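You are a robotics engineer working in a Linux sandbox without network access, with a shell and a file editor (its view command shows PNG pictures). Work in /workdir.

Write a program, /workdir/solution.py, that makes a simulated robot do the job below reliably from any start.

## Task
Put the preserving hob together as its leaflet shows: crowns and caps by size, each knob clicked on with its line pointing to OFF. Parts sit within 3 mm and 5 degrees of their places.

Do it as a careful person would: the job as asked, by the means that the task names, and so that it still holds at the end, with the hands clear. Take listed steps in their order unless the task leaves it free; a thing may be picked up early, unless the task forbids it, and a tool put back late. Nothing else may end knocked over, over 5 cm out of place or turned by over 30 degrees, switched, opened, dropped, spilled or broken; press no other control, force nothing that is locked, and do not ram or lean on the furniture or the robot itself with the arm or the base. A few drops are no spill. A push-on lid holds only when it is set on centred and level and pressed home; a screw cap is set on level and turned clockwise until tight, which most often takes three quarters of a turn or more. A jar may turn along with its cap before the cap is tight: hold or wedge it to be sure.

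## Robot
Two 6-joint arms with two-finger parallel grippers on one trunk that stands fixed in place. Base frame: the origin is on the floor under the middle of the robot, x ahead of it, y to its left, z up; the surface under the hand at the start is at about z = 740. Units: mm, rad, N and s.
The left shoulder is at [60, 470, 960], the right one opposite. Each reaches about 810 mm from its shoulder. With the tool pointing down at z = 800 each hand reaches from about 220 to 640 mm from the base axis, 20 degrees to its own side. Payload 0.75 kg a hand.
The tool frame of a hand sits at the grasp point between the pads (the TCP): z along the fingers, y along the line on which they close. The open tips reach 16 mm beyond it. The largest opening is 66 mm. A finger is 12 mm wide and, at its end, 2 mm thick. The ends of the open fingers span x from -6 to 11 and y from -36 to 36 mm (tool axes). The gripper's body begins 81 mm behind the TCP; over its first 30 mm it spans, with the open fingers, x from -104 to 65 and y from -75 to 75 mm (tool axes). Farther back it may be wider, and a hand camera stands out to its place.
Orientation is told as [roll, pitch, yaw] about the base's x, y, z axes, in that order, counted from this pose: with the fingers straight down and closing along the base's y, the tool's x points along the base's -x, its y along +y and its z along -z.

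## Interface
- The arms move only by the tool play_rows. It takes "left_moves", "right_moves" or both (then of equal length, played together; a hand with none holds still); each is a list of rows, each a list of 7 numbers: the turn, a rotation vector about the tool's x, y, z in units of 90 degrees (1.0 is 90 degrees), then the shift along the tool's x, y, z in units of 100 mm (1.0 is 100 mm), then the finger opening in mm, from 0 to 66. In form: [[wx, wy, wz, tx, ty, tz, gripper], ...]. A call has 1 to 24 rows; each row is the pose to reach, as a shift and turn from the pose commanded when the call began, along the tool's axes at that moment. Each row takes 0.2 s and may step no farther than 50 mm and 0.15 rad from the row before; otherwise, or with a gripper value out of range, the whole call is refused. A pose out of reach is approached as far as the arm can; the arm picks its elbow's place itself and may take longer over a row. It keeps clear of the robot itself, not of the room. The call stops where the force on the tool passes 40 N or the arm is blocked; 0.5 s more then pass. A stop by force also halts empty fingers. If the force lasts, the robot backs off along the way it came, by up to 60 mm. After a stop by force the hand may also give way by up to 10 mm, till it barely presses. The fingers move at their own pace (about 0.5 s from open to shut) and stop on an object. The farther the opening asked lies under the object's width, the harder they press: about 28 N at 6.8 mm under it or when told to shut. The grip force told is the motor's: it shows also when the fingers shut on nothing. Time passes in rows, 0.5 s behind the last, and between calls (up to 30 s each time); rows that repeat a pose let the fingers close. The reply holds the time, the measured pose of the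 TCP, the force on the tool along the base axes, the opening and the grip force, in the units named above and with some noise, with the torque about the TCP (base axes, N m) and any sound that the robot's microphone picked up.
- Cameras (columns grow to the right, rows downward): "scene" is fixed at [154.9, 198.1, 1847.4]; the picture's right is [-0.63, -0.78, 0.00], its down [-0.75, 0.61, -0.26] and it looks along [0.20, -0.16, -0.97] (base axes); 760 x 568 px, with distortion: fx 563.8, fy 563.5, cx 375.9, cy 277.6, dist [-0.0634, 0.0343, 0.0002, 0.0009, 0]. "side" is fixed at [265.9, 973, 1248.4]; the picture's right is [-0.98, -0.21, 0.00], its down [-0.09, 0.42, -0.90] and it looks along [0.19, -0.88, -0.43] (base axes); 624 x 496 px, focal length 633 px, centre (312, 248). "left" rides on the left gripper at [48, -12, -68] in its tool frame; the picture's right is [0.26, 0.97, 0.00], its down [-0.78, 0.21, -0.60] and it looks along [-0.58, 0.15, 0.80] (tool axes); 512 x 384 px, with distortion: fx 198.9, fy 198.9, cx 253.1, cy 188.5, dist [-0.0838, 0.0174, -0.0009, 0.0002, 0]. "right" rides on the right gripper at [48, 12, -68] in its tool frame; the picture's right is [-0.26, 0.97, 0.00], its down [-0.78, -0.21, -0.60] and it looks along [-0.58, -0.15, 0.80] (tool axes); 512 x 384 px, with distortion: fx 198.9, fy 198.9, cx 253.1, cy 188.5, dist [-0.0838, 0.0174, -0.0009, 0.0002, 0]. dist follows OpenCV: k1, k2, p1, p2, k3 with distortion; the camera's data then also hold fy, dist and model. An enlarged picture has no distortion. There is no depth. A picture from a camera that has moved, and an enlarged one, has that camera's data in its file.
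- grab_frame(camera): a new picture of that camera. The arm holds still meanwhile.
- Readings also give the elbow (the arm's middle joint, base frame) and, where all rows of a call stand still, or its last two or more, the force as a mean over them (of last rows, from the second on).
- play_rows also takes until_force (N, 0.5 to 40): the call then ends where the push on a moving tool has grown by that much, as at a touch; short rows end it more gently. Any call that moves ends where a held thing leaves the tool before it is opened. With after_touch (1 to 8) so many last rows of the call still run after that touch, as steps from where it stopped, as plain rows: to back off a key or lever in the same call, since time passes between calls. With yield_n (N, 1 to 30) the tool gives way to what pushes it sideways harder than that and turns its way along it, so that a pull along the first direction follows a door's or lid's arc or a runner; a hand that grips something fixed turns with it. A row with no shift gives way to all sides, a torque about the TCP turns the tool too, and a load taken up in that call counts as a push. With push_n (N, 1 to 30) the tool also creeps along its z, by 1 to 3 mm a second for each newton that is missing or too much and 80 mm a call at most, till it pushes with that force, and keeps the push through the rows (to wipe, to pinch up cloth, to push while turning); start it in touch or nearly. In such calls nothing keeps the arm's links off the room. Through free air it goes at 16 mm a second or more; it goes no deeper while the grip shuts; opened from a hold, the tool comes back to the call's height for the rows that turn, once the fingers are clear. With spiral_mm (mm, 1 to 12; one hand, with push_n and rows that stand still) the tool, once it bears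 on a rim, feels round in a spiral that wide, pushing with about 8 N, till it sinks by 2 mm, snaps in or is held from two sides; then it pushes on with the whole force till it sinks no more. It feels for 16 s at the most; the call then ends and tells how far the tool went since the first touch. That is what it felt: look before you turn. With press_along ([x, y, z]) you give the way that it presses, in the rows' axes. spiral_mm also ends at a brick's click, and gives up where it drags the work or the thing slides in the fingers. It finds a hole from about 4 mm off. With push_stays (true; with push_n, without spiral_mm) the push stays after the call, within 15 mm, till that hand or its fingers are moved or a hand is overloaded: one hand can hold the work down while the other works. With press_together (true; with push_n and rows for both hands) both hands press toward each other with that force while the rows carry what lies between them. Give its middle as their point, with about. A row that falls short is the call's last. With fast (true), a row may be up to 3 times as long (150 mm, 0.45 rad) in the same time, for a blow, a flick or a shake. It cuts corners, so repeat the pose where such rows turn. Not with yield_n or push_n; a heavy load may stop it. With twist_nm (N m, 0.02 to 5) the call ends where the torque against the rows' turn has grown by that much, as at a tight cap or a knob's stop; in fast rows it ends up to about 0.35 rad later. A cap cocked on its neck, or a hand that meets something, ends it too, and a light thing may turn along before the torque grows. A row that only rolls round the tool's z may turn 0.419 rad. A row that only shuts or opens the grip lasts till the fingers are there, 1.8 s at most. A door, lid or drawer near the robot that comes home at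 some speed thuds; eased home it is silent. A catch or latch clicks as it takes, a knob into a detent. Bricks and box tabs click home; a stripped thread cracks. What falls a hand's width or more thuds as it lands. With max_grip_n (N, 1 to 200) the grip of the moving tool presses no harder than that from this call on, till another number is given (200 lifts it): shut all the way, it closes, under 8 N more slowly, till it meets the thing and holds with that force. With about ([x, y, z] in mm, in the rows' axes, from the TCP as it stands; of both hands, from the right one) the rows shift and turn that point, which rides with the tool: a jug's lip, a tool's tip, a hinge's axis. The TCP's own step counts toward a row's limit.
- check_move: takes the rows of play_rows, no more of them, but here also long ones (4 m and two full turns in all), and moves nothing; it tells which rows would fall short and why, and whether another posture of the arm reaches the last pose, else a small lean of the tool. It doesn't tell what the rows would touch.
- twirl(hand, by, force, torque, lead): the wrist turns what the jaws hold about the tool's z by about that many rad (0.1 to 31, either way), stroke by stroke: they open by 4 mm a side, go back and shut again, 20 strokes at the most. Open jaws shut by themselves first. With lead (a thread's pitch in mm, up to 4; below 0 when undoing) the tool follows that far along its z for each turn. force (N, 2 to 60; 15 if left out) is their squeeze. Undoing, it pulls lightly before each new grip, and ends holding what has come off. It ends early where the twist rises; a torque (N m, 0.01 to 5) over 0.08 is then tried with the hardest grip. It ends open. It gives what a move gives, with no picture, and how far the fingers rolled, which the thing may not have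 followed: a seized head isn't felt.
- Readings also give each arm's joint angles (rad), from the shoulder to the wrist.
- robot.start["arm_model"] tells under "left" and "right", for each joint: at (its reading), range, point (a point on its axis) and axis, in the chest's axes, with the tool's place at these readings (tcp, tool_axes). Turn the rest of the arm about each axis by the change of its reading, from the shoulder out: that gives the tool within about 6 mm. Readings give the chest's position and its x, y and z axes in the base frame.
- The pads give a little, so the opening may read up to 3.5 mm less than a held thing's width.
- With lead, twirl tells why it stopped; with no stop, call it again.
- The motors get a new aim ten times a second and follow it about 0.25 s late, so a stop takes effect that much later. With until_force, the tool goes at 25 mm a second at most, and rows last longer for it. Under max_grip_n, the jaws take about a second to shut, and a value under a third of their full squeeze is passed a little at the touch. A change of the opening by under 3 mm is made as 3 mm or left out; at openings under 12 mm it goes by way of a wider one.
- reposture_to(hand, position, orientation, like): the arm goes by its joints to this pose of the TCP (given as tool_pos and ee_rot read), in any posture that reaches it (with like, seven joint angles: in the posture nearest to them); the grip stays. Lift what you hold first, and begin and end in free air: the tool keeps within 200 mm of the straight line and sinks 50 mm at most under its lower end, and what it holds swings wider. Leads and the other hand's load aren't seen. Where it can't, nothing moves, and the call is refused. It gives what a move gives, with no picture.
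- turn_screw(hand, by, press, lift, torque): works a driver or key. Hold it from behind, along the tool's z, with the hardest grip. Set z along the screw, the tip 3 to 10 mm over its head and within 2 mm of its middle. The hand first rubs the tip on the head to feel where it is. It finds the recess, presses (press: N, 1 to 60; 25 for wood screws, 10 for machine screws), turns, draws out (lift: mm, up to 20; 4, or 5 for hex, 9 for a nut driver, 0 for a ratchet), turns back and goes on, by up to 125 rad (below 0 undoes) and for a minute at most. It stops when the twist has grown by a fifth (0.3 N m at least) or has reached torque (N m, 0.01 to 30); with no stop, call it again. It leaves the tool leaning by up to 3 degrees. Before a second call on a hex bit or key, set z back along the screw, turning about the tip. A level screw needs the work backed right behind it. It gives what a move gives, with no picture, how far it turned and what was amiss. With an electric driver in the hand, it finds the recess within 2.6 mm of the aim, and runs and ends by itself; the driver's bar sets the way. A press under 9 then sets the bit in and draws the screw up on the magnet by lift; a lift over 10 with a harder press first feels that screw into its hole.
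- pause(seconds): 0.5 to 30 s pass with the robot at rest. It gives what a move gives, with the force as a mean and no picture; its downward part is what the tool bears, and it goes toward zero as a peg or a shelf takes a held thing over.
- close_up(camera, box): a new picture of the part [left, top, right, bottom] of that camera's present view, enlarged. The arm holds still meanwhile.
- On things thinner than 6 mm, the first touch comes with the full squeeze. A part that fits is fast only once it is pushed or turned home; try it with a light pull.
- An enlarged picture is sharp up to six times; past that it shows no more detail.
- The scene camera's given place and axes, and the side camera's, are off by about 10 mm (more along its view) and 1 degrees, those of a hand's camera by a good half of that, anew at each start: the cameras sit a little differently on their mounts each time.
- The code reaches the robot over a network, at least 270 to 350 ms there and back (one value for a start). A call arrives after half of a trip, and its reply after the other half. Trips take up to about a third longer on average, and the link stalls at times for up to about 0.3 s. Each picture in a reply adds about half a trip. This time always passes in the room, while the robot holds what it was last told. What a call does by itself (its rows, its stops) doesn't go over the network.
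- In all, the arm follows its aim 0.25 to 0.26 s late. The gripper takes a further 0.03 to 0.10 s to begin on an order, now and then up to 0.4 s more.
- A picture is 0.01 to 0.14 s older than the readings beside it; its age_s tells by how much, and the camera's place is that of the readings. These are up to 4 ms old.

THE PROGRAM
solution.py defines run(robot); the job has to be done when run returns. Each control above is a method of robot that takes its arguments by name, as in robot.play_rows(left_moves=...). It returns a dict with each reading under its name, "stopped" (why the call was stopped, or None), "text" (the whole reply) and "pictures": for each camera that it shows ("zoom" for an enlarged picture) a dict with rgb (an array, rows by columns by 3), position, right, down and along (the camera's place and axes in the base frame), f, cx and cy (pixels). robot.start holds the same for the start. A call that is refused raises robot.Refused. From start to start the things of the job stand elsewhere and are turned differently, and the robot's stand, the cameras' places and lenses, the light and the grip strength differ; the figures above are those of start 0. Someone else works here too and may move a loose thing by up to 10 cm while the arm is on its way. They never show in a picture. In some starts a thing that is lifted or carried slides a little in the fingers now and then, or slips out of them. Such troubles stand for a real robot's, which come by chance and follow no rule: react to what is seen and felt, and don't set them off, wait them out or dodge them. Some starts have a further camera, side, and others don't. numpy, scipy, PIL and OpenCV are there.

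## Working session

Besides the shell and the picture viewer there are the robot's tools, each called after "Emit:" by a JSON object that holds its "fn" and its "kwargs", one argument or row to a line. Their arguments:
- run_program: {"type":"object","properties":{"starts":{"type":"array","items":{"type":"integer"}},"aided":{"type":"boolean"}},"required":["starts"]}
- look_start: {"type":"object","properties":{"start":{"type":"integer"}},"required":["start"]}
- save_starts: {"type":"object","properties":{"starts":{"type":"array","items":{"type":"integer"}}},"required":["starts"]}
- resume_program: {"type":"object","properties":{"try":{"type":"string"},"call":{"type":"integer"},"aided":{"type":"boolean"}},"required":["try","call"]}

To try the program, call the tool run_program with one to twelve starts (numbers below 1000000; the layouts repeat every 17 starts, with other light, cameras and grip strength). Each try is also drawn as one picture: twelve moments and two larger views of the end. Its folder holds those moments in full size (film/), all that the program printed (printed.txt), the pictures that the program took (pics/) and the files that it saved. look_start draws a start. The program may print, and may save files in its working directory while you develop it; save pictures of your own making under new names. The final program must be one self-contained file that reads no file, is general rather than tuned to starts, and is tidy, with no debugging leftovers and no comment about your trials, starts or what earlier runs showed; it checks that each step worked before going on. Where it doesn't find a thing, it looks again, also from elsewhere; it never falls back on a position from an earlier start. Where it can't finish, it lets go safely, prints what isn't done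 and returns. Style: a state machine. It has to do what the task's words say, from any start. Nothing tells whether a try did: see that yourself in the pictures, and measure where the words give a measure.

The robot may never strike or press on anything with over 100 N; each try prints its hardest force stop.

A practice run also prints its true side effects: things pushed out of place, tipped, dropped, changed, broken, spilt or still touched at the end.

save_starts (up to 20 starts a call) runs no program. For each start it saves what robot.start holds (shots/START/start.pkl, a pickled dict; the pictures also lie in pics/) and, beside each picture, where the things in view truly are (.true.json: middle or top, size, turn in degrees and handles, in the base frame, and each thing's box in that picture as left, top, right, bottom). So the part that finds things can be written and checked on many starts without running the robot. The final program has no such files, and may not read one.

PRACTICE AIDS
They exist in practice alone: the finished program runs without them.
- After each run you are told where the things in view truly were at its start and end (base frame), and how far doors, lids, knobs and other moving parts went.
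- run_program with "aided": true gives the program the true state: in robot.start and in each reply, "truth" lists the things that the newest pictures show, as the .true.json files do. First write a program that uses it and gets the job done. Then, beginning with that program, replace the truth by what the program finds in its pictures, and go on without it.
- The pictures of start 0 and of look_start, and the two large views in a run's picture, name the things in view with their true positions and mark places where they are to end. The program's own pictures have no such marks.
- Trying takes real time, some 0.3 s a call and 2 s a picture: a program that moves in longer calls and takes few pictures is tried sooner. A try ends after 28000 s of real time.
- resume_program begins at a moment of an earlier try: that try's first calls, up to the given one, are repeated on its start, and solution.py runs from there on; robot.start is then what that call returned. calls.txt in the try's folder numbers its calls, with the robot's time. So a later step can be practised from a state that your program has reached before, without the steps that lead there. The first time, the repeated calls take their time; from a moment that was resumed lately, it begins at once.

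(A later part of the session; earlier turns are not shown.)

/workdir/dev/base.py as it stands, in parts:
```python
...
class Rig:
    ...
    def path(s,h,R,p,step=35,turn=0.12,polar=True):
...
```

Emit:
{"fn": "run_program", "kwargs": {
  "starts": [112,113,114,115,116,1001,2002,3003,4004,5005,6006,7007]
}}

```text
start 112: the program ran to its end; ended at 1456 s after 1041 calls; force stops 0; side effects: none; picture: runs/021_start112/film.png
truly, at the start (base frame, mm): mixer tube middle [335.0, 213.0, 761.0], turned 63.0 degrees; large burner crown middle [578.0, -173.0, 752.0], turned -179.0 degrees; large burner cap middle [340.0, -182.0, 748.0], turned 33.0 degrees; pan support middle [646.0, 475.0, 766.0], turned -5.0 degrees; mixer tube middle [416.0, -14.0, 761.0], turned -128.0 degrees; small burner crown middle [618.0, -261.0, 752.0], turned -103.0 degrees; small burner cap middle [385.0, -294.0, 748.0], turned -19.0 degrees; pan support middle [489.0, 389.0, 766.0], turned -79.0 degrees; mixer tube middle [353.0, -19.0, 761.0], turned 178.0 degrees; medium burner crown middle [439.0, -157.0, 752.0], turned -78.0 degrees; medium burner cap middle [461.0, -256.0, 748.0], turned -4.0 degrees; pan support middle [399.0, 555.0, 766.0], turned -14.0 degrees; hob knob middle [382.0, 140.0, 753.0], turned 119.0 degrees; hob knob middle [393.0, 43.0, 753.0], turned 25.0 degrees; hob knob middle [377.0, -82.0, 753.0], turned -59.0 degrees; preserving hob middle [553.0, 100.0, 773.0], turned -90.0 degrees
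truly, at the end (base frame, mm): mixer tube middle [583.0, -15.0, 783.0], turned 10.0 degrees; large burner crown middle [584.0, 235.0, 800.0], turned -87.0 degrees; large burner cap middle [585.0, 235.0, 815.0], turned 105.0 degrees; pan support middle [583.0, 109.0, 808.0], turned 0.0 degrees; mixer tube middle [583.0, 110.0, 783.0], turned -130.0 degrees; small burner crown middle [584.0, 110.0, 800.0], turned 0.0 degrees; small burner cap middle [585.0, 109.0, 815.0], turned 92.0 degrees; pan support middle [584.0, 235.0, 808.0], turned 0.0 degrees; mixer tube middle [584.0, 235.0, 783.0], turned -152.0 degrees; medium burner crown middle [584.0, -15.0, 800.0], turned -16.0 degrees; medium burner cap middle [584.0, -15.0, 815.0], turned 100.0 degrees; pan support middle [583.0, -15.0, 808.0], turned 90.0 degrees; hob knob middle [487.0, 235.0, 796.0], turned -90.0 degrees; hob knob middle [487.0, 110.0, 796.0], turned -90.0 degrees; hob knob middle [487.0, -15.0, 796.0], turned -91.0 degrees

start 113: the program ran to its end; ended at 1461 s after 1005 calls; force stops 0; side effects: none; picture: runs/021_start113/film.png
truly, at the start (base frame, mm): mixer tube middle [390.0, 292.0, 761.0], turned 131.0 degrees; large burner crown middle [683.0, -186.0, 752.0], turned 80.0 degrees; large burner cap middle [381.0, -205.0, 748.0], turned 95.0 degrees; pan support middle [398.0, 390.0, 766.0], turned -92.0 degrees; mixer tube middle [344.0, 176.0, 761.0], turned -23.0 degrees; small burner crown middle [631.0, -263.0, 752.0], turned -73.0 degrees; small burner cap middle [367.0, -287.0, 748.0], turned 171.0 degrees; pan support middle [755.0, 514.0, 766.0], turned -124.0 degrees; mixer tube middle [408.0, 208.0, 761.0], turned -155.0 degrees; medium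 burner crown middle [566.0, -183.0, 752.0], turned -90.0 degrees; medium burner cap middle [508.0, -268.0, 748.0], turned -4.0 degrees; pan support middle [507.0, 531.0, 766.0], turned 175.0 degrees; hob knob middle [400.0, 87.0, 753.0], turned -156.0 degrees; hob knob middle [407.0, 16.0, 753.0], turned -150.0 degrees; hob knob middle [412.0, -124.0, 753.0], turned 173.0 degrees; preserving hob middle [553.0, 100.0, 773.0], turned -90.0 degrees
truly, at the end (base frame, mm): mixer tube middle [583.0, -14.0, 783.0], turned 12.0 degrees; large burner crown middle [584.0, 235.0, 800.0], turned 80.0 degrees; large burner cap middle [584.0, 235.0, 815.0], turned 141.0 degrees; pan support middle [584.0, 234.0, 808.0], turned 0.0 degrees; mixer tube middle [583.0, 110.0, 783.0], turned 67.0 degrees; small burner crown middle [583.0, 110.0, 800.0], turned -73.0 degrees; small burner cap middle [583.0, 110.0, 815.0], turned -172.0 degrees; pan support middle [583.0, -14.0, 808.0], turned 0.0 degrees; mixer tube middle [583.0, 235.0, 783.0], turned 175.0 degrees; medium burner crown middle [583.0, -14.0, 800.0], turned -46.0 degrees; medium burner cap middle [583.0, -13.0, 815.0], turned 102.0 degrees; pan support middle [584.0, 109.0, 808.0], turned 90.0 degrees; hob knob middle [487.0, 110.0, 796.0], turned -90.0 degrees; hob knob middle [487.0, 235.0, 796.0], turned -89.0 degrees; hob knob middle [487.0, -15.0, 796.0], turned -90.0 degrees

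start 114: the program ran to its end; ended at 1242 s after 836 calls; force stops 1, the hardest at 40 N; side effects: none; picture: runs/021_start114/film.png
truly, at the start (base frame, mm): mixer tube middle [330.0, 356.0, 761.0], turned 61.0 degrees; large burner crown middle [619.0, -257.0, 752.0], turned 167.0 degrees; large burner cap middle [387.0, -257.0, 748.0], turned -174.0 degrees; pan support middle [665.0, 304.0, 766.0], turned -80.0 degrees; mixer tube middle [383.0, 221.0, 761.0], turned -134.0 degrees; small burner crown middle [740.0, -314.0, 752.0], turned -148.0 degrees; small burner cap middle [375.0, -333.0, 748.0], turned -70.0 degrees; pan support middle [530.0, 281.0, 766.0], turned -89.0 degrees; mixer tube middle [380.0, 90.0, 761.0], turned -102.0 degrees; medium burner crown middle [504.0, -264.0, 752.0], turned -19.0 degrees; medium burner cap middle [527.0, -348.0, 748.0], turned -91.0 degrees; pan support middle [498.0, 443.0, 766.0], turned -122.0 degrees; hob knob middle [378.0, 24.0, 753.0], turned 56.0 degrees; hob knob middle [361.0, -50.0, 753.0], turned 171.0 degrees; hob knob middle [408.0, -145.0, 753.0], turned -73.0 degrees; preserving hob middle [553.0, 0.0, 773.0], turned -90.0 degrees
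truly, at the end (base frame, mm): mixer tube middle [583.0, 10.0, 783.0], turned -91.0 degrees; large burner crown middle [583.0, 135.0, 800.0], turned -102.0 degrees; large burner cap middle [584.0, 134.0, 815.0], turned -83.0 degrees; pan support middle [584.0, 134.0, 808.0], turned -90.0 degrees; mixer tube middle [584.0, -114.0, 783.0], turned -163.0 degrees; small burner crown middle [583.0, 11.0, 800.0], turned -131.0 degrees; small burner cap middle [583.0, 11.0, 815.0], turned 110.0 degrees; pan support middle [584.0, -115.0, 808.0], turned 90.0 degrees; mixer tube middle [583.0, 135.0, 783.0], turned -48.0 degrees; medium burner crown middle [583.0, -114.0, 800.0], turned 28.0 degrees; medium burner cap middle [584.0, -114.0, 815.0], turned -136.0 degrees; pan support middle [583.0, 10.0, 808.0], turned 1.0 degrees; hob knob middle [487.0, 135.0, 796.0], turned -90.0 degrees; hob knob middle [487.0, 10.0, 796.0], turned -90.0 degrees; hob knob middle [487.0, -115.0, 796.0], turned -91.0 degrees

start 115: the program ran to its end; ended at 1375 s after 933 calls; force stops 0; side effects: none; picture: runs/021_start115/film.png
truly, at the start (base frame, mm): mixer tube middle [498.0, 368.0, 761.0], turned 47.0 degrees; large burner crown middle [641.0, -251.0, 752.0], turned -117.0 degrees; large burner cap middle [341.0, -199.0, 748.0], turned -140.0 degrees; pan support middle [701.0, 363.0, 766.0], turned 29.0 degrees; mixer tube middle [307.0, 214.0, 761.0], turned -178.0 degrees; small burner crown middle [603.0, -342.0, 752.0], turned 31.0 degrees; small burner cap middle [348.0, -297.0, 748.0], turned 50.0 degrees; pan support middle [338.0, 394.0, 766.0], turned -109.0 degrees; mixer tube middle [646.0, 102.0, 761.0], turned 166.0 degrees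; medium burner crown middle [485.0, -209.0, 752.0], turned 35.0 degrees; medium burner cap middle [472.0, -309.0, 748.0], turned -59.0 degrees; pan support middle [505.0, 497.0, 766.0], turned -85.0 degrees; hob knob middle [336.0, 122.0, 753.0], turned -99.0 degrees; hob knob middle [322.0, 46.0, 753.0], turned 49.0 degrees; hob knob middle [348.0, -84.0, 753.0], turned 141.0 degrees; preserving hob middle [503.0, 50.0, 773.0], turned -90.0 degrees
truly, at the end (base frame, mm): mixer tube middle [533.0, 184.0, 783.0], turned 38.0 degrees; large burner crown middle [534.0, 185.0, 800.0], turned -13.0 degrees; large burner cap middle [534.0, 185.0, 815.0], turned -92.0 degrees; pan support middle [532.0, -64.0, 808.0], turned 180.0 degrees; mixer tube middle [533.0, 60.0, 783.0], turned 93.0 degrees; small burner crown middle [533.0, 59.0, 800.0], turned 76.0 degrees; small burner cap middle [534.0, 59.0, 815.0], turned 80.0 degrees; pan support middle [533.0, 184.0, 808.0], turned 0.0 degrees; mixer tube middle [534.0, -65.0, 783.0], turned 136.0 degrees; medium burner crown middle [534.0, -65.0, 800.0], turned 49.0 degrees; medium burner cap middle [534.0, -65.0, 815.0], turned 31.0 degrees; pan support middle [534.0, 60.0, 808.0], turned 0.0 degrees; hob knob middle [437.0, 185.0, 796.0], turned -90.0 degrees; hob knob middle [437.0, 60.0, 796.0], turned -90.0 degrees; hob knob middle [437.0, -65.0, 796.0], turned -90.0 degrees

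start 116: the program ran to its end; ended at 1186 s after 879 calls; force stops 0; side effects: none; picture: runs/021_start116/film.png
truly, at the start (base frame, mm): mixer tube middle [358.0, 1.0, 761.0], turned -3.0 degrees; large burner crown middle [602.0, -284.0, 752.0], turned -96.0 degrees; large burner cap middle [387.0, -239.0, 748.0], turned -105.0 degrees; pan support middle [603.0, 300.0, 766.0], turned -107.0 degrees; mixer tube middle [400.0, -30.0, 761.0], turned -78.0 degrees; small burner crown middle [595.0, -377.0, 752.0], turned -157.0 degrees; small burner cap middle [387.0, -355.0, 748.0], turned -146.0 degrees; pan support middle [425.0, 330.0, 766.0], turned -135.0 degrees; mixer tube middle [325.0, -95.0, 761.0], turned -13.0 degrees; medium burner crown middle [476.0, -270.0, 752.0], turned -67.0 degrees; medium burner cap middle [481.0, -388.0, 748.0], turned -75.0 degrees; pan support middle [623.0, 455.0, 766.0], turned -162.0 degrees; hob knob middle [410.0, 194.0, 753.0], turned 54.0 degrees; hob knob middle [378.0, -80.0, 753.0], turned 80.0 degrees; hob knob middle [397.0, -154.0, 753.0], turned -101.0 degrees; preserving hob middle [553.0, 0.0, 773.0], turned -90.0 degrees
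truly, at the end (base frame, mm): mixer tube middle [583.0, 135.0, 783.0], turned 29.0 degrees; large burner crown middle [584.0, 135.0, 800.0], turned -20.0 degrees; large burner cap middle [584.0, 135.0, 815.0], turned -74.0 degrees; pan support middle [583.0, 135.0, 808.0], turned -90.0 degrees; mixer tube middle [583.0, -115.0, 783.0], turned -123.0 degrees; small burner crown middle [583.0, 11.0, 800.0], turned -53.0 degrees; small burner cap middle [584.0, 11.0, 815.0], turned 124.0 degrees; pan support middle [584.0, 9.0, 808.0], turned 0.0 degrees; mixer tube middle [583.0, 10.0, 783.0], turned 65.0 degrees; medium burner crown middle [583.0, -115.0, 800.0], turned -142.0 degrees; medium burner cap middle [583.0, -114.0, 815.0], turned 16.0 degrees; pan support middle [584.0, -114.0, 808.0], turned 0.0 degrees; hob knob middle [487.0, 135.0, 796.0], turned -90.0 degrees; hob knob middle [487.0, 10.0, 796.0], turned -90.0 degrees; hob knob middle [487.0, -115.0, 796.0], turned -91.0 degrees

start 1001: the program ran to its end; ended at 1298 s after 889 calls; force stops 0; side effects: none; picture: runs/021_start1001/film.png
truly, at the start (base frame, mm): mixer tube middle [390.0, 1.0, 761.0], turned -92.0 degrees; large burner crown middle [549.0, -278.0, 752.0], turned -69.0 degrees; large burner cap middle [338.0, -338.0, 748.0], turned -104.0 degrees; pan support middle [598.0, 305.0, 766.0], turned -172.0 degrees; mixer tube middle [387.0, -208.0, 761.0], turned -9.0 degrees; small burner crown middle [712.0, -345.0, 752.0], turned -74.0 degrees; small burner cap middle [431.0, -357.0, 748.0], turned -85.0 degrees; pan support middle [443.0, 295.0, 766.0], turned 164.0 degrees; mixer tube middle [412.0, 57.0, 761.0], turned 103.0 degrees; medium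 burner crown middle [448.0, -282.0, 752.0], turned -54.0 degrees; medium burner cap middle [506.0, -389.0, 748.0], turned -75.0 degrees; pan support middle [655.0, 446.0, 766.0], turned -91.0 degrees; hob knob middle [323.0, -7.0, 753.0], turned -90.0 degrees; hob knob middle [413.0, -57.0, 753.0], turned -115.0 degrees; hob knob middle [416.0, -146.0, 753.0], turned 106.0 degrees; preserving hob middle [553.0, 0.0, 773.0], turned -90.0 degrees
truly, at the end (base frame, mm): mixer tube middle [584.0, -115.0, 783.0], turned -125.0 degrees; large burner crown middle [584.0, 135.0, 800.0], turned -10.0 degrees; large burner cap middle [584.0, 136.0, 815.0], turned 90.0 degrees; pan support middle [584.0, 9.0, 808.0], turned -90.0 degrees; mixer tube middle [583.0, 10.0, 783.0], turned -100.0 degrees; small burner crown middle [583.0, 10.0, 800.0], turned -74.0 degrees; small burner cap middle [584.0, 10.0, 815.0], turned -160.0 degrees; pan support middle [584.0, -115.0, 808.0], turned 0.0 degrees; mixer tube middle [584.0, 135.0, 783.0], turned 126.0 degrees; medium burner crown middle [584.0, -115.0, 800.0], turned 5.0 degrees; medium burner cap middle [585.0, -115.0, 815.0], turned -121.0 degrees; pan support middle [584.0, 135.0, 808.0], turned -90.0 degrees; hob knob middle [487.0, 135.0, 796.0], turned -90.0 degrees; hob knob middle [487.0, -115.0, 796.0], turned -90.0 degrees; hob knob middle [487.0, 10.0, 796.0], turned -89.0 degrees

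start 2002: the program ran to its end; ended at 1241 s after 857 calls; force stops 0; side effects: none; picture: runs/021_start2002/film.png
truly, at the start (base frame, mm): mixer tube middle [498.0, 368.0, 761.0], turned 47.0 degrees; large burner crown middle [641.0, -251.0, 752.0], turned -117.0 degrees; large burner cap middle [341.0, -199.0, 748.0], turned -140.0 degrees; pan support middle [701.0, 363.0, 766.0], turned 29.0 degrees; mixer tube middle [307.0, 214.0, 761.0], turned -178.0 degrees; small burner crown middle [603.0, -342.0, 752.0], turned 31.0 degrees; small burner cap middle [349.0, -297.0, 748.0], turned 50.0 degrees; pan support middle [338.0, 394.0, 766.0], turned -109.0 degrees; mixer tube middle [646.0, 102.0, 761.0], turned 166.0 degrees; medium burner crown middle [485.0, -209.0, 752.0], turned 35.0 degrees; medium burner cap middle [472.0, -308.0, 748.0], turned -59.0 degrees; pan support middle [505.0, 497.0, 766.0], turned -85.0 degrees; hob knob middle [336.0, 123.0, 753.0], turned -99.0 degrees; hob knob middle [322.0, 47.0, 753.0], turned 49.0 degrees; hob knob middle [348.0, -84.0, 753.0], turned 141.0 degrees; preserving hob middle [503.0, 50.0, 773.0], turned -90.0 degrees
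truly, at the end (base frame, mm): mixer tube middle [534.0, 185.0, 783.0], turned 33.0 degrees; large burner crown middle [534.0, 185.0, 800.0], turned -12.0 degrees; large burner cap middle [534.0, 186.0, 815.0], turned -96.0 degrees; pan support middle [534.0, -64.0, 808.0], turned 180.0 degrees; mixer tube middle [533.0, 61.0, 783.0], turned 110.0 degrees; small burner crown middle [533.0, 60.0, 800.0], turned 76.0 degrees; small burner cap middle [533.0, 59.0, 815.0], turned 109.0 degrees; pan support middle [533.0, 184.0, 808.0], turned -180.0 degrees; mixer tube middle [533.0, -65.0, 783.0], turned 136.0 degrees; medium burner crown middle [533.0, -65.0, 800.0], turned -175.0 degrees; medium burner cap middle [534.0, -65.0, 815.0], turned 31.0 degrees; pan support middle [533.0, 59.0, 808.0], turned -180.0 degrees; hob knob middle [437.0, 185.0, 796.0], turned -89.0 degrees; hob knob middle [437.0, 60.0, 796.0], turned -90.0 degrees; hob knob middle [437.0, -65.0, 796.0], turned -91.0 degrees

start 3003: the program ran to its end; ended at 1281 s after 895 calls; force stops 0; side effects: none; picture: runs/021_start3003/film.png
truly, at the start (base frame, mm): mixer tube middle [390.0, 292.0, 761.0], turned 131.0 degrees; large burner crown middle [683.0, -186.0, 752.0], turned 80.0 degrees; large burner cap middle [381.0, -205.0, 748.0], turned 95.0 degrees; pan support middle [399.0, 390.0, 766.0], turned -92.0 degrees; mixer tube middle [344.0, 175.0, 761.0], turned -23.0 degrees; small burner crown middle [631.0, -263.0, 752.0], turned -73.0 degrees; small burner cap middle [367.0, -287.0, 748.0], turned 171.0 degrees; pan support middle [755.0, 514.0, 766.0], turned -125.0 degrees; mixer tube middle [408.0, 208.0, 761.0], turned -155.0 degrees;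 medium burner crown middle [566.0, -183.0, 752.0], turned -90.0 degrees; medium burner cap middle [508.0, -268.0, 748.0], turned -4.0 degrees; pan support middle [507.0, 531.0, 766.0], turned 175.0 degrees; hob knob middle [400.0, 87.0, 753.0], turned -156.0 degrees; hob knob middle [407.0, 16.0, 753.0], turned -150.0 degrees; hob knob middle [412.0, -125.0, 753.0], turned 173.0 degrees; preserving hob middle [553.0, 100.0, 773.0], turned -90.0 degrees
truly, at the end (base frame, mm): mixer tube middle [583.0, -15.0, 783.0], turned 11.0 degrees; large burner crown middle [584.0, 235.0, 800.0], turned 66.0 degrees; large burner cap middle [585.0, 235.0, 815.0], turned 141.0 degrees; pan support middle [583.0, 109.0, 808.0], turned 0.0 degrees; mixer tube middle [583.0, 110.0, 783.0], turned 68.0 degrees; small burner crown middle [584.0, 110.0, 800.0], turned -28.0 degrees; small burner cap middle [584.0, 109.0, 815.0], turned -113.0 degrees; pan support middle [583.0, -14.0, 808.0], turned 0.0 degrees; mixer tube middle [583.0, 235.0, 783.0], turned -169.0 degrees; medium burner crown middle [583.0, -15.0, 800.0], turned -40.0 degrees; medium burner cap middle [583.0, -15.0, 815.0], turned 101.0 degrees; pan support middle [584.0, 234.0, 808.0], turned 180.0 degrees; hob knob middle [487.0, 235.0, 796.0], turned -90.0 degrees; hob knob middle [487.0, 110.0, 796.0], turned -90.0 degrees; hob knob middle [487.0, -15.0, 796.0], turned -90.0 degrees

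start 4004: the program ran to its end; ended at 1221 s after 865 calls; force stops 0; side effects: none; picture: runs/021_start4004/film.png
truly, at the start (base frame, mm): mixer tube middle [517.0, 258.0, 761.0], turned -72.0 degrees; large burner crown middle [552.0, -300.0, 752.0], turned -6.0 degrees; large burner cap middle [375.0, -271.0, 748.0], turned 47.0 degrees; pan support middle [700.0, 348.0, 766.0], turned -91.0 degrees; mixer tube middle [591.0, 271.0, 761.0], turned 99.0 degrees; small burner crown middle [533.0, -387.0, 752.0], turned -91.0 degrees; small burner cap middle [297.0, -376.0, 748.0], turned -102.0 degrees; pan support middle [328.0, 320.0, 766.0], turned -79.0 degrees; mixer tube middle [324.0, 187.0, 761.0], turned 106.0 degrees; medium burner crown middle [472.0, -260.0, 752.0], turned 94.0 degrees; medium burner cap middle [463.0, -346.0, 748.0], turned -173.0 degrees; pan support middle [513.0, 414.0, 766.0], turned -64.0 degrees; hob knob middle [300.0, 52.0, 753.0], turned -53.0 degrees; hob knob middle [320.0, -51.0, 753.0], turned 75.0 degrees; hob knob middle [320.0, -150.0, 753.0], turned -126.0 degrees; preserving hob middle [503.0, 0.0, 773.0], turned -90.0 degrees
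truly, at the end (base frame, mm): mixer tube middle [534.0, 135.0, 783.0], turned -70.0 degrees; large burner crown middle [534.0, 135.0, 800.0], turned 28.0 degrees; large burner cap middle [534.0, 134.0, 815.0], turned 75.0 degrees; pan support middle [533.0, 10.0, 808.0], turned -90.0 degrees; mixer tube middle [533.0, 10.0, 783.0], turned 113.0 degrees; small burner crown middle [534.0, 11.0, 800.0], turned -122.0 degrees; small burner cap middle [534.0, 11.0, 815.0], turned 87.0 degrees; pan support middle [534.0, -115.0, 808.0], turned 90.0 degrees; mixer tube middle [533.0, -115.0, 783.0], turned 84.0 degrees; medium burner crown middle [534.0, -115.0, 800.0], turned 48.0 degrees; medium burner cap middle [534.0, -115.0, 815.0], turned 142.0 degrees; pan support middle [533.0, 134.0, 808.0], turned -90.0 degrees; hob knob middle [437.0, 10.0, 796.0], turned -90.0 degrees; hob knob middle [437.0, 135.0, 796.0], turned -89.0 degrees; hob knob middle [437.0, -115.0, 796.0], turned -90.0 degrees

start 5005: the program ran to its end; ended at 1284 s after 913 calls; force stops 0; side effects: none; picture: runs/021_start5005/film.png
truly, at the start (base frame, mm): mixer tube middle [681.0, 168.0, 761.0], turned 96.0 degrees; large burner crown middle [608.0, -275.0, 752.0], turned -90.0 degrees; large burner cap middle [447.0, -251.0, 748.0], turned 178.0 degrees; pan support middle [749.0, 356.0, 766.0], turned 124.0 degrees; mixer tube middle [336.0, 21.0, 761.0], turned -2.0 degrees; small burner crown middle [758.0, -305.0, 752.0], turned 142.0 degrees; small burner cap middle [359.0, -311.0, 748.0], turned -77.0 degrees; pan support middle [461.0, 319.0, 766.0], turned -87.0 degrees; mixer tube middle [336.0, 258.0, 761.0], turned -111.0 degrees; medium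 burner crown middle [526.0, -281.0, 752.0], turned -24.0 degrees; medium burner cap middle [519.0, -389.0, 748.0], turned -92.0 degrees; pan support middle [446.0, 451.0, 766.0], turned 4.0 degrees; hob knob middle [391.0, -14.0, 753.0], turned -11.0 degrees; hob knob middle [377.0, -93.0, 753.0], turned 60.0 degrees; hob knob middle [339.0, -201.0, 753.0], turned 109.0 degrees; preserving hob middle [553.0, 0.0, 773.0], turned -90.0 degrees
truly, at the end (base frame, mm): mixer tube middle [583.0, 10.0, 783.0], turned 67.0 degrees; large burner crown middle [583.0, 136.0, 800.0], turned -59.0 degrees; large burner cap middle [583.0, 136.0, 815.0], turned 109.0 degrees; pan support middle [584.0, 9.0, 808.0], turned 90.0 degrees; mixer tube middle [584.0, 136.0, 783.0], turned -7.0 degrees; small burner crown middle [584.0, 10.0, 800.0], turned 159.0 degrees; small burner cap middle [584.0, 11.0, 815.0], turned 179.0 degrees; pan support middle [584.0, 134.0, 808.0], turned 0.0 degrees; mixer tube middle [584.0, -115.0, 783.0], turned -158.0 degrees; medium burner crown middle [584.0, -116.0, 800.0], turned -90.0 degrees; medium burner cap middle [585.0, -116.0, 815.0], turned -136.0 degrees; pan support middle [584.0, -115.0, 808.0], turned 180.0 degrees; hob knob middle [487.0, -115.0, 796.0], turned -91.0 degrees; hob knob middle [487.0, 10.0, 796.0], turned -91.0 degrees; hob knob middle [487.0, 135.0, 796.0], turned -90.0 degrees

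start 6006: the program ran to its end; ended at 1313 s after 937 calls; force stops 0; side effects: none; picture: runs/021_start6006/film.png
truly, at the start (base frame, mm): mixer tube middle [333.0, 336.0, 761.0], turned 47.0 degrees; large burner crown middle [654.0, -277.0, 752.0], turned 139.0 degrees; large burner cap middle [319.0, -223.0, 748.0], turned -89.0 degrees; pan support middle [675.0, 378.0, 766.0], turned 132.0 degrees; mixer tube middle [281.0, 206.0, 761.0], turned -3.0 degrees; small burner crown middle [516.0, -337.0, 752.0], turned -64.0 degrees; small burner cap middle [320.0, -316.0, 748.0], turned -127.0 degrees; pan support middle [461.0, 355.0, 766.0], turned -71.0 degrees; mixer tube middle [333.0, 292.0, 761.0], turned -178.0 degrees; medium burner crown middle [485.0, -260.0, 752.0], turned -83.0 degrees; medium burner cap middle [404.0, -316.0, 748.0], turned 146.0 degrees; pan support middle [382.0, 522.0, 766.0], turned 177.0 degrees; hob knob middle [342.0, 163.0, 753.0], turned 38.0 degrees; hob knob middle [334.0, 57.0, 753.0], turned -143.0 degrees; hob knob middle [352.0, -29.0, 753.0], turned 70.0 degrees; preserving hob middle [503.0, 50.0, 773.0], turned -90.0 degrees
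truly, at the end (base frame, mm): mixer tube middle [533.0, -64.0, 783.0], turned -23.0 degrees; large burner crown middle [533.0, 184.0, 800.0], turned -114.0 degrees; large burner cap middle [534.0, 185.0, 815.0], turned -28.0 degrees; pan support middle [534.0, 59.0, 808.0], turned -180.0 degrees; mixer tube middle [533.0, 185.0, 783.0], turned -47.0 degrees; small burner crown middle [534.0, 60.0, 800.0], turned 31.0 degrees; small burner cap middle [535.0, 60.0, 815.0], turned -50.0 degrees; pan support middle [533.0, 184.0, 808.0], turned 0.0 degrees; mixer tube middle [534.0, 61.0, 783.0], turned 67.0 degrees; medium burner crown middle [533.0, -64.0, 800.0], turned -149.0 degrees; medium burner cap middle [533.0, -64.0, 815.0], turned 87.0 degrees; pan support middle [534.0, -64.0, 808.0], turned 0.0 degrees; hob knob middle [437.0, 60.0, 796.0], turned -90.0 degrees; hob knob middle [437.0, 185.0, 796.0], turned -90.0 degrees; hob knob middle [437.0, -65.0, 796.0], turned -90.0 degrees

start 7007: the program ran to its end; ended at 1282 s after 891 calls; force stops 0; side effects: none; picture: runs/021_start7007/film.png
truly, at the start (base frame, mm): mixer tube middle [333.0, 519.0, 761.0], turned 13.0 degrees; large burner crown middle [700.0, -250.0, 752.0], turned -170.0 degrees; large burner cap middle [375.0, -223.0, 748.0], turned -97.0 degrees; pan support middle [656.0, 494.0, 766.0], turned 141.0 degrees; mixer tube middle [460.0, 297.0, 761.0], turned 148.0 degrees; small burner crown middle [643.0, -329.0, 752.0], turned 7.0 degrees; small burner cap middle [397.0, -343.0, 748.0], turned -35.0 degrees; pan support middle [360.0, 198.0, 766.0], turned 90.0 degrees; mixer tube middle [559.0, 292.0, 761.0], turned 166.0 degrees; medium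 burner crown middle [504.0, -235.0, 752.0], turned 134.0 degrees; medium burner cap middle [599.0, -259.0, 748.0], turned -169.0 degrees; pan support middle [473.0, 409.0, 766.0], turned 81.0 degrees; hob knob middle [364.0, 46.0, 753.0], turned -70.0 degrees; hob knob middle [386.0, -37.0, 753.0], turned 33.0 degrees; hob knob middle [410.0, -125.0, 753.0], turned 25.0 degrees; preserving hob middle [553.0, 50.0, 773.0], turned -90.0 degrees
truly, at the end (base frame, mm): mixer tube middle [584.0, -66.0, 783.0], turned -69.0 degrees; large burner crown middle [583.0, 185.0, 800.0], turned -171.0 degrees; large burner cap middle [584.0, 185.0, 815.0], turned -82.0 degrees; pan support middle [583.0, 184.0, 808.0], turned 180.0 degrees; mixer tube middle [584.0, 60.0, 783.0], turned -157.0 degrees; small burner crown middle [584.0, 60.0, 800.0], turned 54.0 degrees; small burner cap middle [584.0, 60.0, 815.0], turned 10.0 degrees; pan support middle [583.0, -64.0, 808.0], turned 0.0 degrees; mixer tube middle [583.0, 186.0, 783.0], turned -164.0 degrees; medium burner crown middle [584.0, -65.0, 800.0], turned 59.0 degrees; medium burner cap middle [585.0, -65.0, 815.0], turned 161.0 degrees; pan support middle [584.0, 59.0, 808.0], turned -180.0 degrees; hob knob middle [487.0, 185.0, 796.0], turned -90.0 degrees; hob knob middle [487.0, -65.0, 796.0], turned -90.0 degrees; hob knob middle [487.0, 60.0, 796.0], turned -89.0 degrees
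```

```bash
cd /workdir/runs; cat > ../dev/t53.py <<'E'
import glob,os,sys
for d in sorted(sum((glob.glob(f'/workdir/runs/{b}_start*') for b in sys.argv[1:]),[])):
    calls=[l.split() for l in open(d+'/calls.txt')]
    pics={int(os.path.basename(p)[:-4].split('_')[0]):os.path.basename(p)[:-4].split('_')[1] for p in glob.glob(d+'/pics/*.png')}
    out=[]
    for i,c in enumerate(calls):
        if c[3]=='reposture_to' and i>3:
            k=0
            while calls[i-1-k][3]=='play_rows': k+=1
            prev=max(n for n in pics if n<=i+1 and pics[n]!='zoom'); nxt=min([n for n in pics if n>i+1] or [0])
            out.append(f'{c[0]}(+{k} {pics[prev]}{prev}->{pics.get(nxt)}{nxt})')
    print(os.path.basename(d),os.path.getsize(d+'/printed.txt'),' '.join(out))
E
python3 ../dev/t53.py 020 021; echo; python3 ../dev/t53.py 019 | head -3; grep -h -A1 STOP 019_start7[05]/log.txt 019_start66/log.txt | cut -c1-200
```

```text
020_start100 0 471(+0 scene471->zoom472)
020_start101 0 544(+0 scene541->zoom545)
020_start102 0 
020_start103 0 109(+3 scene103->zoom110) 356(+0 right353->right361)
020_start104 0 159(+3 scene158->zoom160) 288(+1 left288->zoom289) 460(+1 scene458->zoom461) 731(+0 left730->left739)
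020_start105 0 607(+3 right603->right609) 641(+3 left640->left647) 754(+0 scene745->right756)
020_start106 0 162(+1 left158->left165) 477(+6 right474->right481) 544(+3 left540->left545)
020_start107 0 199(+0 right197->right202) 372(+6 right365->right374) 468(+0 scene464->zoom469) 516(+0 right514->right517) 595(+3 right593->right603)
020_start108 0 
020_start109 0 450(+0 scene439->right451) 617(+0 scene610->zoom618)
020_start110 0 606(+0 scene598->left609)
020_start111 0 
021_start1001 0 
021_start112 0 154(+3 scene149->zoom155) 368(+0 scene363->zoom369) 650(+3 right650->zoom651) 704(+0 scene697->zoom705) 763(+3 left761->left766)
021_start113 0 164(+1 left160->left168)
021_start114 0 827(+0 left826->scene830)
021_start115 0 20(+1 right20->right22) 22(+1 right22->scene29) 263(+0 right261->right266)
021_start116 0 
021_start2002 0 
021_start3003 0 447(+1 scene442->zoom448) 604(+0 scene603->zoom605)
021_start4004 0 
021_start5005 0 
021_start6006 0 581(+3 right580->right587) 844(+0 left840->left848)
021_start7007 0 358(+7 left358->zoom359)

019_start66 515 153(+6 scene151->zoom154) 205(+1 right203->right209)
019_start67 171 462(+3 right461->right469) 624(+0 scene623->zoom625)
019_start68 227 555(+3 left552->left557)
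    STOP 1063 play_rows stopped in row 7 (right hand): the force on the tool passed its limit at 40 N (the readings are from after the stop); the commanded pose is now the measured one
    SOUND 1063 ['heard: snap']
--
    STOP 543 play_rows stopped in row 6 (left hand): the force on the tool passed its limit at 41 N (the readings are from after the stop); the commanded pose is now the measured one
      mv 543 d [ -0.4   0.3 -31.6] miss [ 9.  -6.1 26.1 -1.1 -0.8  1.5] F [ 1.5 -2.1 -0.4] w 59.9 
--
    STOP 581 play_rows stopped in row 6 (left hand): the force on the tool passed its limit at 40 N (the readings are from after the stop); the commanded pose is now the measured one
      mv 581 d [  0.7   0.5 -30.2] miss [ 8.4 -4.2 26.3 -1.1 -1.2  1.5] F [-1.3 -0.8  1.5] w 59.9 
--
    STOP 1086 play_rows stopped in row 8 (right hand): the force on the tool passed its limit at 40 N (the readings are from after the stop); the commanded pose is now the measured one
    SOUND 1086 ['heard: snap']
--
    STOP 147 play_rows stopped in row 2 (right hand): the held thing left the tool; the commanded pose is now the measured one
      mv 147 d [-0.   0.  28.6] miss [-0.3 -0.9 -0.3 -0.4  0.1 -0.1] F [-3.2 -0.8 -0.2] w 0.0 
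```

```bash
cd /workdir/runs; cat > ../dev/t53.py <<'E'
import glob,os,sys
def load(d):
    calls=[l.split() for l in open(d+'/calls.txt')]
    files=sorted((int(os.path.basename(p).split('_')[0]),p) for p in glob.glob(d+'/pics/*.png') if not os.path.basename(p).startswith('000'))
    idx=[i for i,c in enumerate(calls) if c[3] in('grab_frame','close_up')]
    assert len(idx)==len(files),(d,len(idx),len(files))
    return calls,{i:p for i,(_,p) in zip(idx,files)}
cam=lambda p:os.path.basename(p)[:-4]
if __name__=='__main__':
  for d in sorted(sum((glob.glob(f'/workdir/runs/{b}_start*') for b in sys.argv[1:]),[])):
    calls,pics=load(d); out=[]
    whole={i:p for i,p in pics.items() if 'zoom' not in p}
    for i,c in enumerate(calls):
        if c[3]=='reposture_to' and i>3:
            k=0
            while calls[i-1-k][3]=='play_rows': k+=1
            prev=max(n for n in whole if n<i); nxt=min(n for n in whole if n>i)
            if k: out.append(f'{c[0]}(+{k} {cam(whole[prev])}->{cam(whole[nxt])})')
    print(os.path.basename(d),' '.join(out))
E
python3 ../dev/t53.py 020 021; echo; python3 ../dev/t53.py 019 | head -3; sed -n 805,830p 021_start114/calls.txt | tr '\n' ';'
```

```text
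020_start100 
020_start101 
020_start102 
020_start103 109(+3 124_left->133_scene)
020_start104 159(+3 180_left->189_scene) 288(+1 320_left->327_scene) 460(+1 499_right->505_scene)
020_start105 607(+3 647_left->655_scene) 641(+3 681_right->690_scene)
020_start106 162(+1 186_left->192_scene) 477(+6 511_left->522_scene) 544(+3 582_left->590_scene)
020_start107 372(+6 403_left->415_scene) 595(+3 636_left->644_scene)
020_start108 
020_start109 
020_start110 
020_start111 
021_start1001 
021_start112 154(+3 173_left->182_scene) 650(+3 689_left->697_scene) 763(+3 804_left->812_scene)
021_start113 164(+1 187_left->193_scene)
021_start114 
021_start115 20(+1 022_right->029_scene) 22(+1 022_right->029_scene)
021_start116 
021_start2002 
021_start3003 447(+1 485_right->492_scene)
021_start4004 
021_start5005 
021_start6006 581(+3 621_left->629_scene)
021_start7007 358(+7 390_right->403_scene)

019_start66 153(+6 171_right->183_scene) 205(+1 233_right->240_scene)
019_start67 462(+3 499_right->508_scene)
019_start68 555(+3 592_right->602_scene)
805 1201.1 s play_rows;806 1201.5 s grab_frame;807 1202.1 s close_up;808 1203.7 s play_rows;809 1205.0 s play_rows;810 1206.3 s play_rows;811 1207.6 s play_rows;812 1209.7 s play_rows;813 1211.1 s play_rows;814 1212.4 s play_rows;815 1212.7 s grab_frame;816 1213.3 s close_up;817 1215.2 s play_rows;818 1217.2 s play_rows;819 1219.3 s play_rows;820 1221.8 s play_rows;821 1223.3 s play_rows;822 1224.9 s play_rows;823 1227.1 s play_rows;824 1228.6 s play_rows;825 1229.0 s grab_frame;826 1229.5 s close_up;827 1230.9 s reposture_to;828 1233.2 s play_rows;829 1237.4 s play_rows;830 1237.9 s grab_frame;
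```

```bash
cd /workdir/dev; cat > t54.py <<'E'
import cv2,numpy as np
from t53 import load
ev=[('020_start103',109),('020_start104',159),('020_start105',607),('020_start105',641),('020_start106',477),('020_start106',544),('020_start107',372),('020_start107',595),('021_start112',154),('021_start112',650),('021_start112',763),('021_start6006',581),('021_start7007',358)]
tiles=[]
for r,n in ev:
    calls,pics=load('/workdir/runs/'+r); i=n-1
    prev=max(k for k in pics if k<i); nxt=min(k for k in pics if k>i)
    a=cv2.resize(cv2.imread(pics[prev]),(200,150)); s=cv2.imread(pics[nxt]); b=cv2.resize(s,(440,329))[110:260+60]
    t=np.zeros((210,640,3),np.uint8); t[30:180,:200]=a; t[:,200:]=b
    cv2.putText(t,f'{r[9:]} call {n}',(3,20),0,.6,(0,255,255),1); tiles.append(t)
    print(r,n,[round(float(calls[k][1])-float(calls[k-1][1]),1) for k in range(prev+1,i+1)])
tiles+= [np.zeros_like(tiles[0])]*(-len(tiles)%3)
cv2.imwrite('/workdir/v/a.png',np.vstack([np.hstack(tiles[i:i+3]) for i in range(0,len(tiles),3)]))
E
python3 t54.py
```

```text
020_start103 109 [2.1, 1.5, 2.2, 1.1]
020_start104 159 [2.6, 1.5, 2.3, 1.1]
020_start105 607 [2.6, 1.7, 2.5, 1.1]
020_start105 641 [2.3, 1.5, 2.3, 1.1]
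020_start106 477 [1.4, 1.6, 1.5, 2.9, 1.6, 2.3, 1.1]
020_start106 544 [2.3, 1.5, 2.3, 1.0]
020_start107 372 [1.4, 1.5, 1.5, 2.9, 1.6, 2.3, 1.1]
020_start107 595 [2.5, 1.6, 2.6, 1.1]
021_start112 154 [2.0, 1.5, 2.2, 1.1]
021_start112 650 [2.7, 1.7, 2.5, 1.1]
021_start112 763 [2.7, 1.5, 2.2, 1.1]
021_start6006 581 [2.9, 1.6, 2.4, 1.1]
021_start7007 358 [2.5, 1.3, 1.5, 1.4, 1.4, 2.2, 2.4, 1.1]
```

View /workdir/v/a.png

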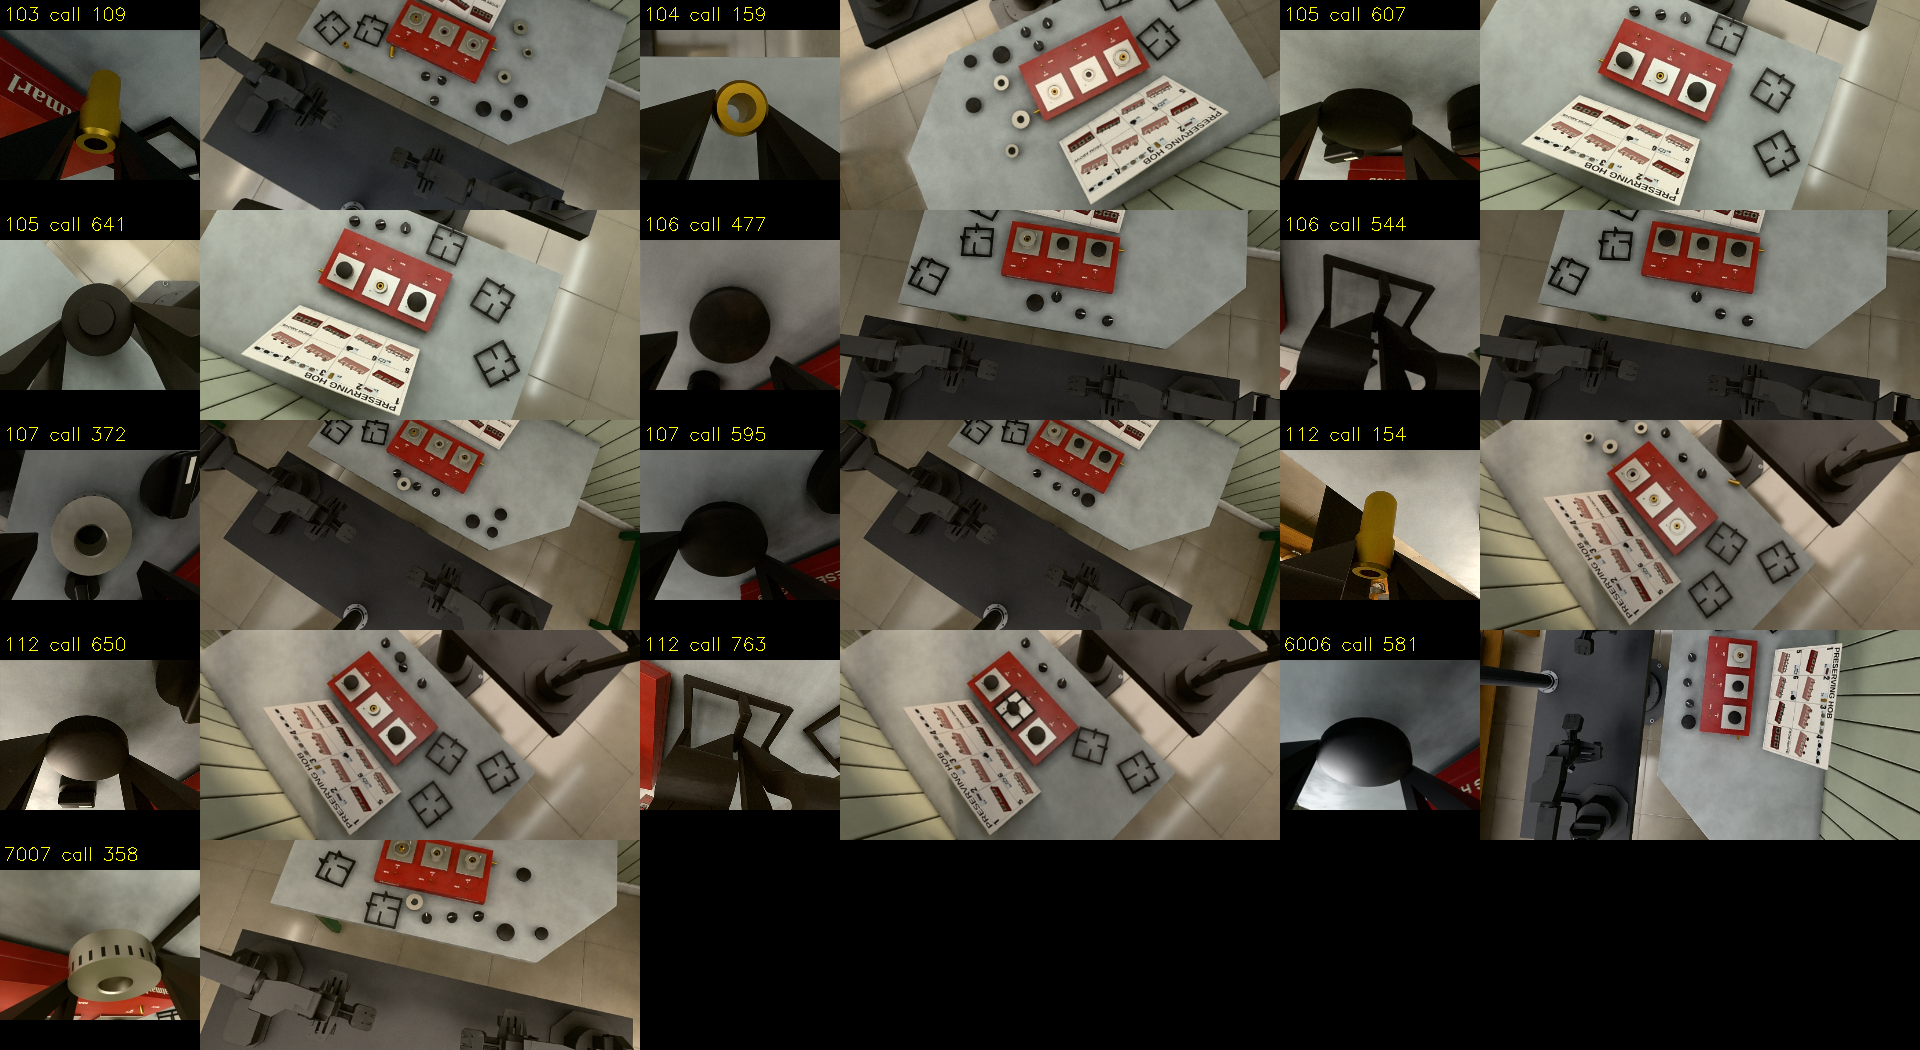

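```bash
cd /workdir; md5sum solution.py runs/02[01]_start*/solution.py | awk '{print $1}' | sort | uniq -c; cat runs/02[01]_start*/printed.txt | wc -c; grep -c -E 'HOOK|HARNESS|pickle|truth' solution.py
```

```text
     25 1a322725cec69bd8898136928b1475b8
0
0
```

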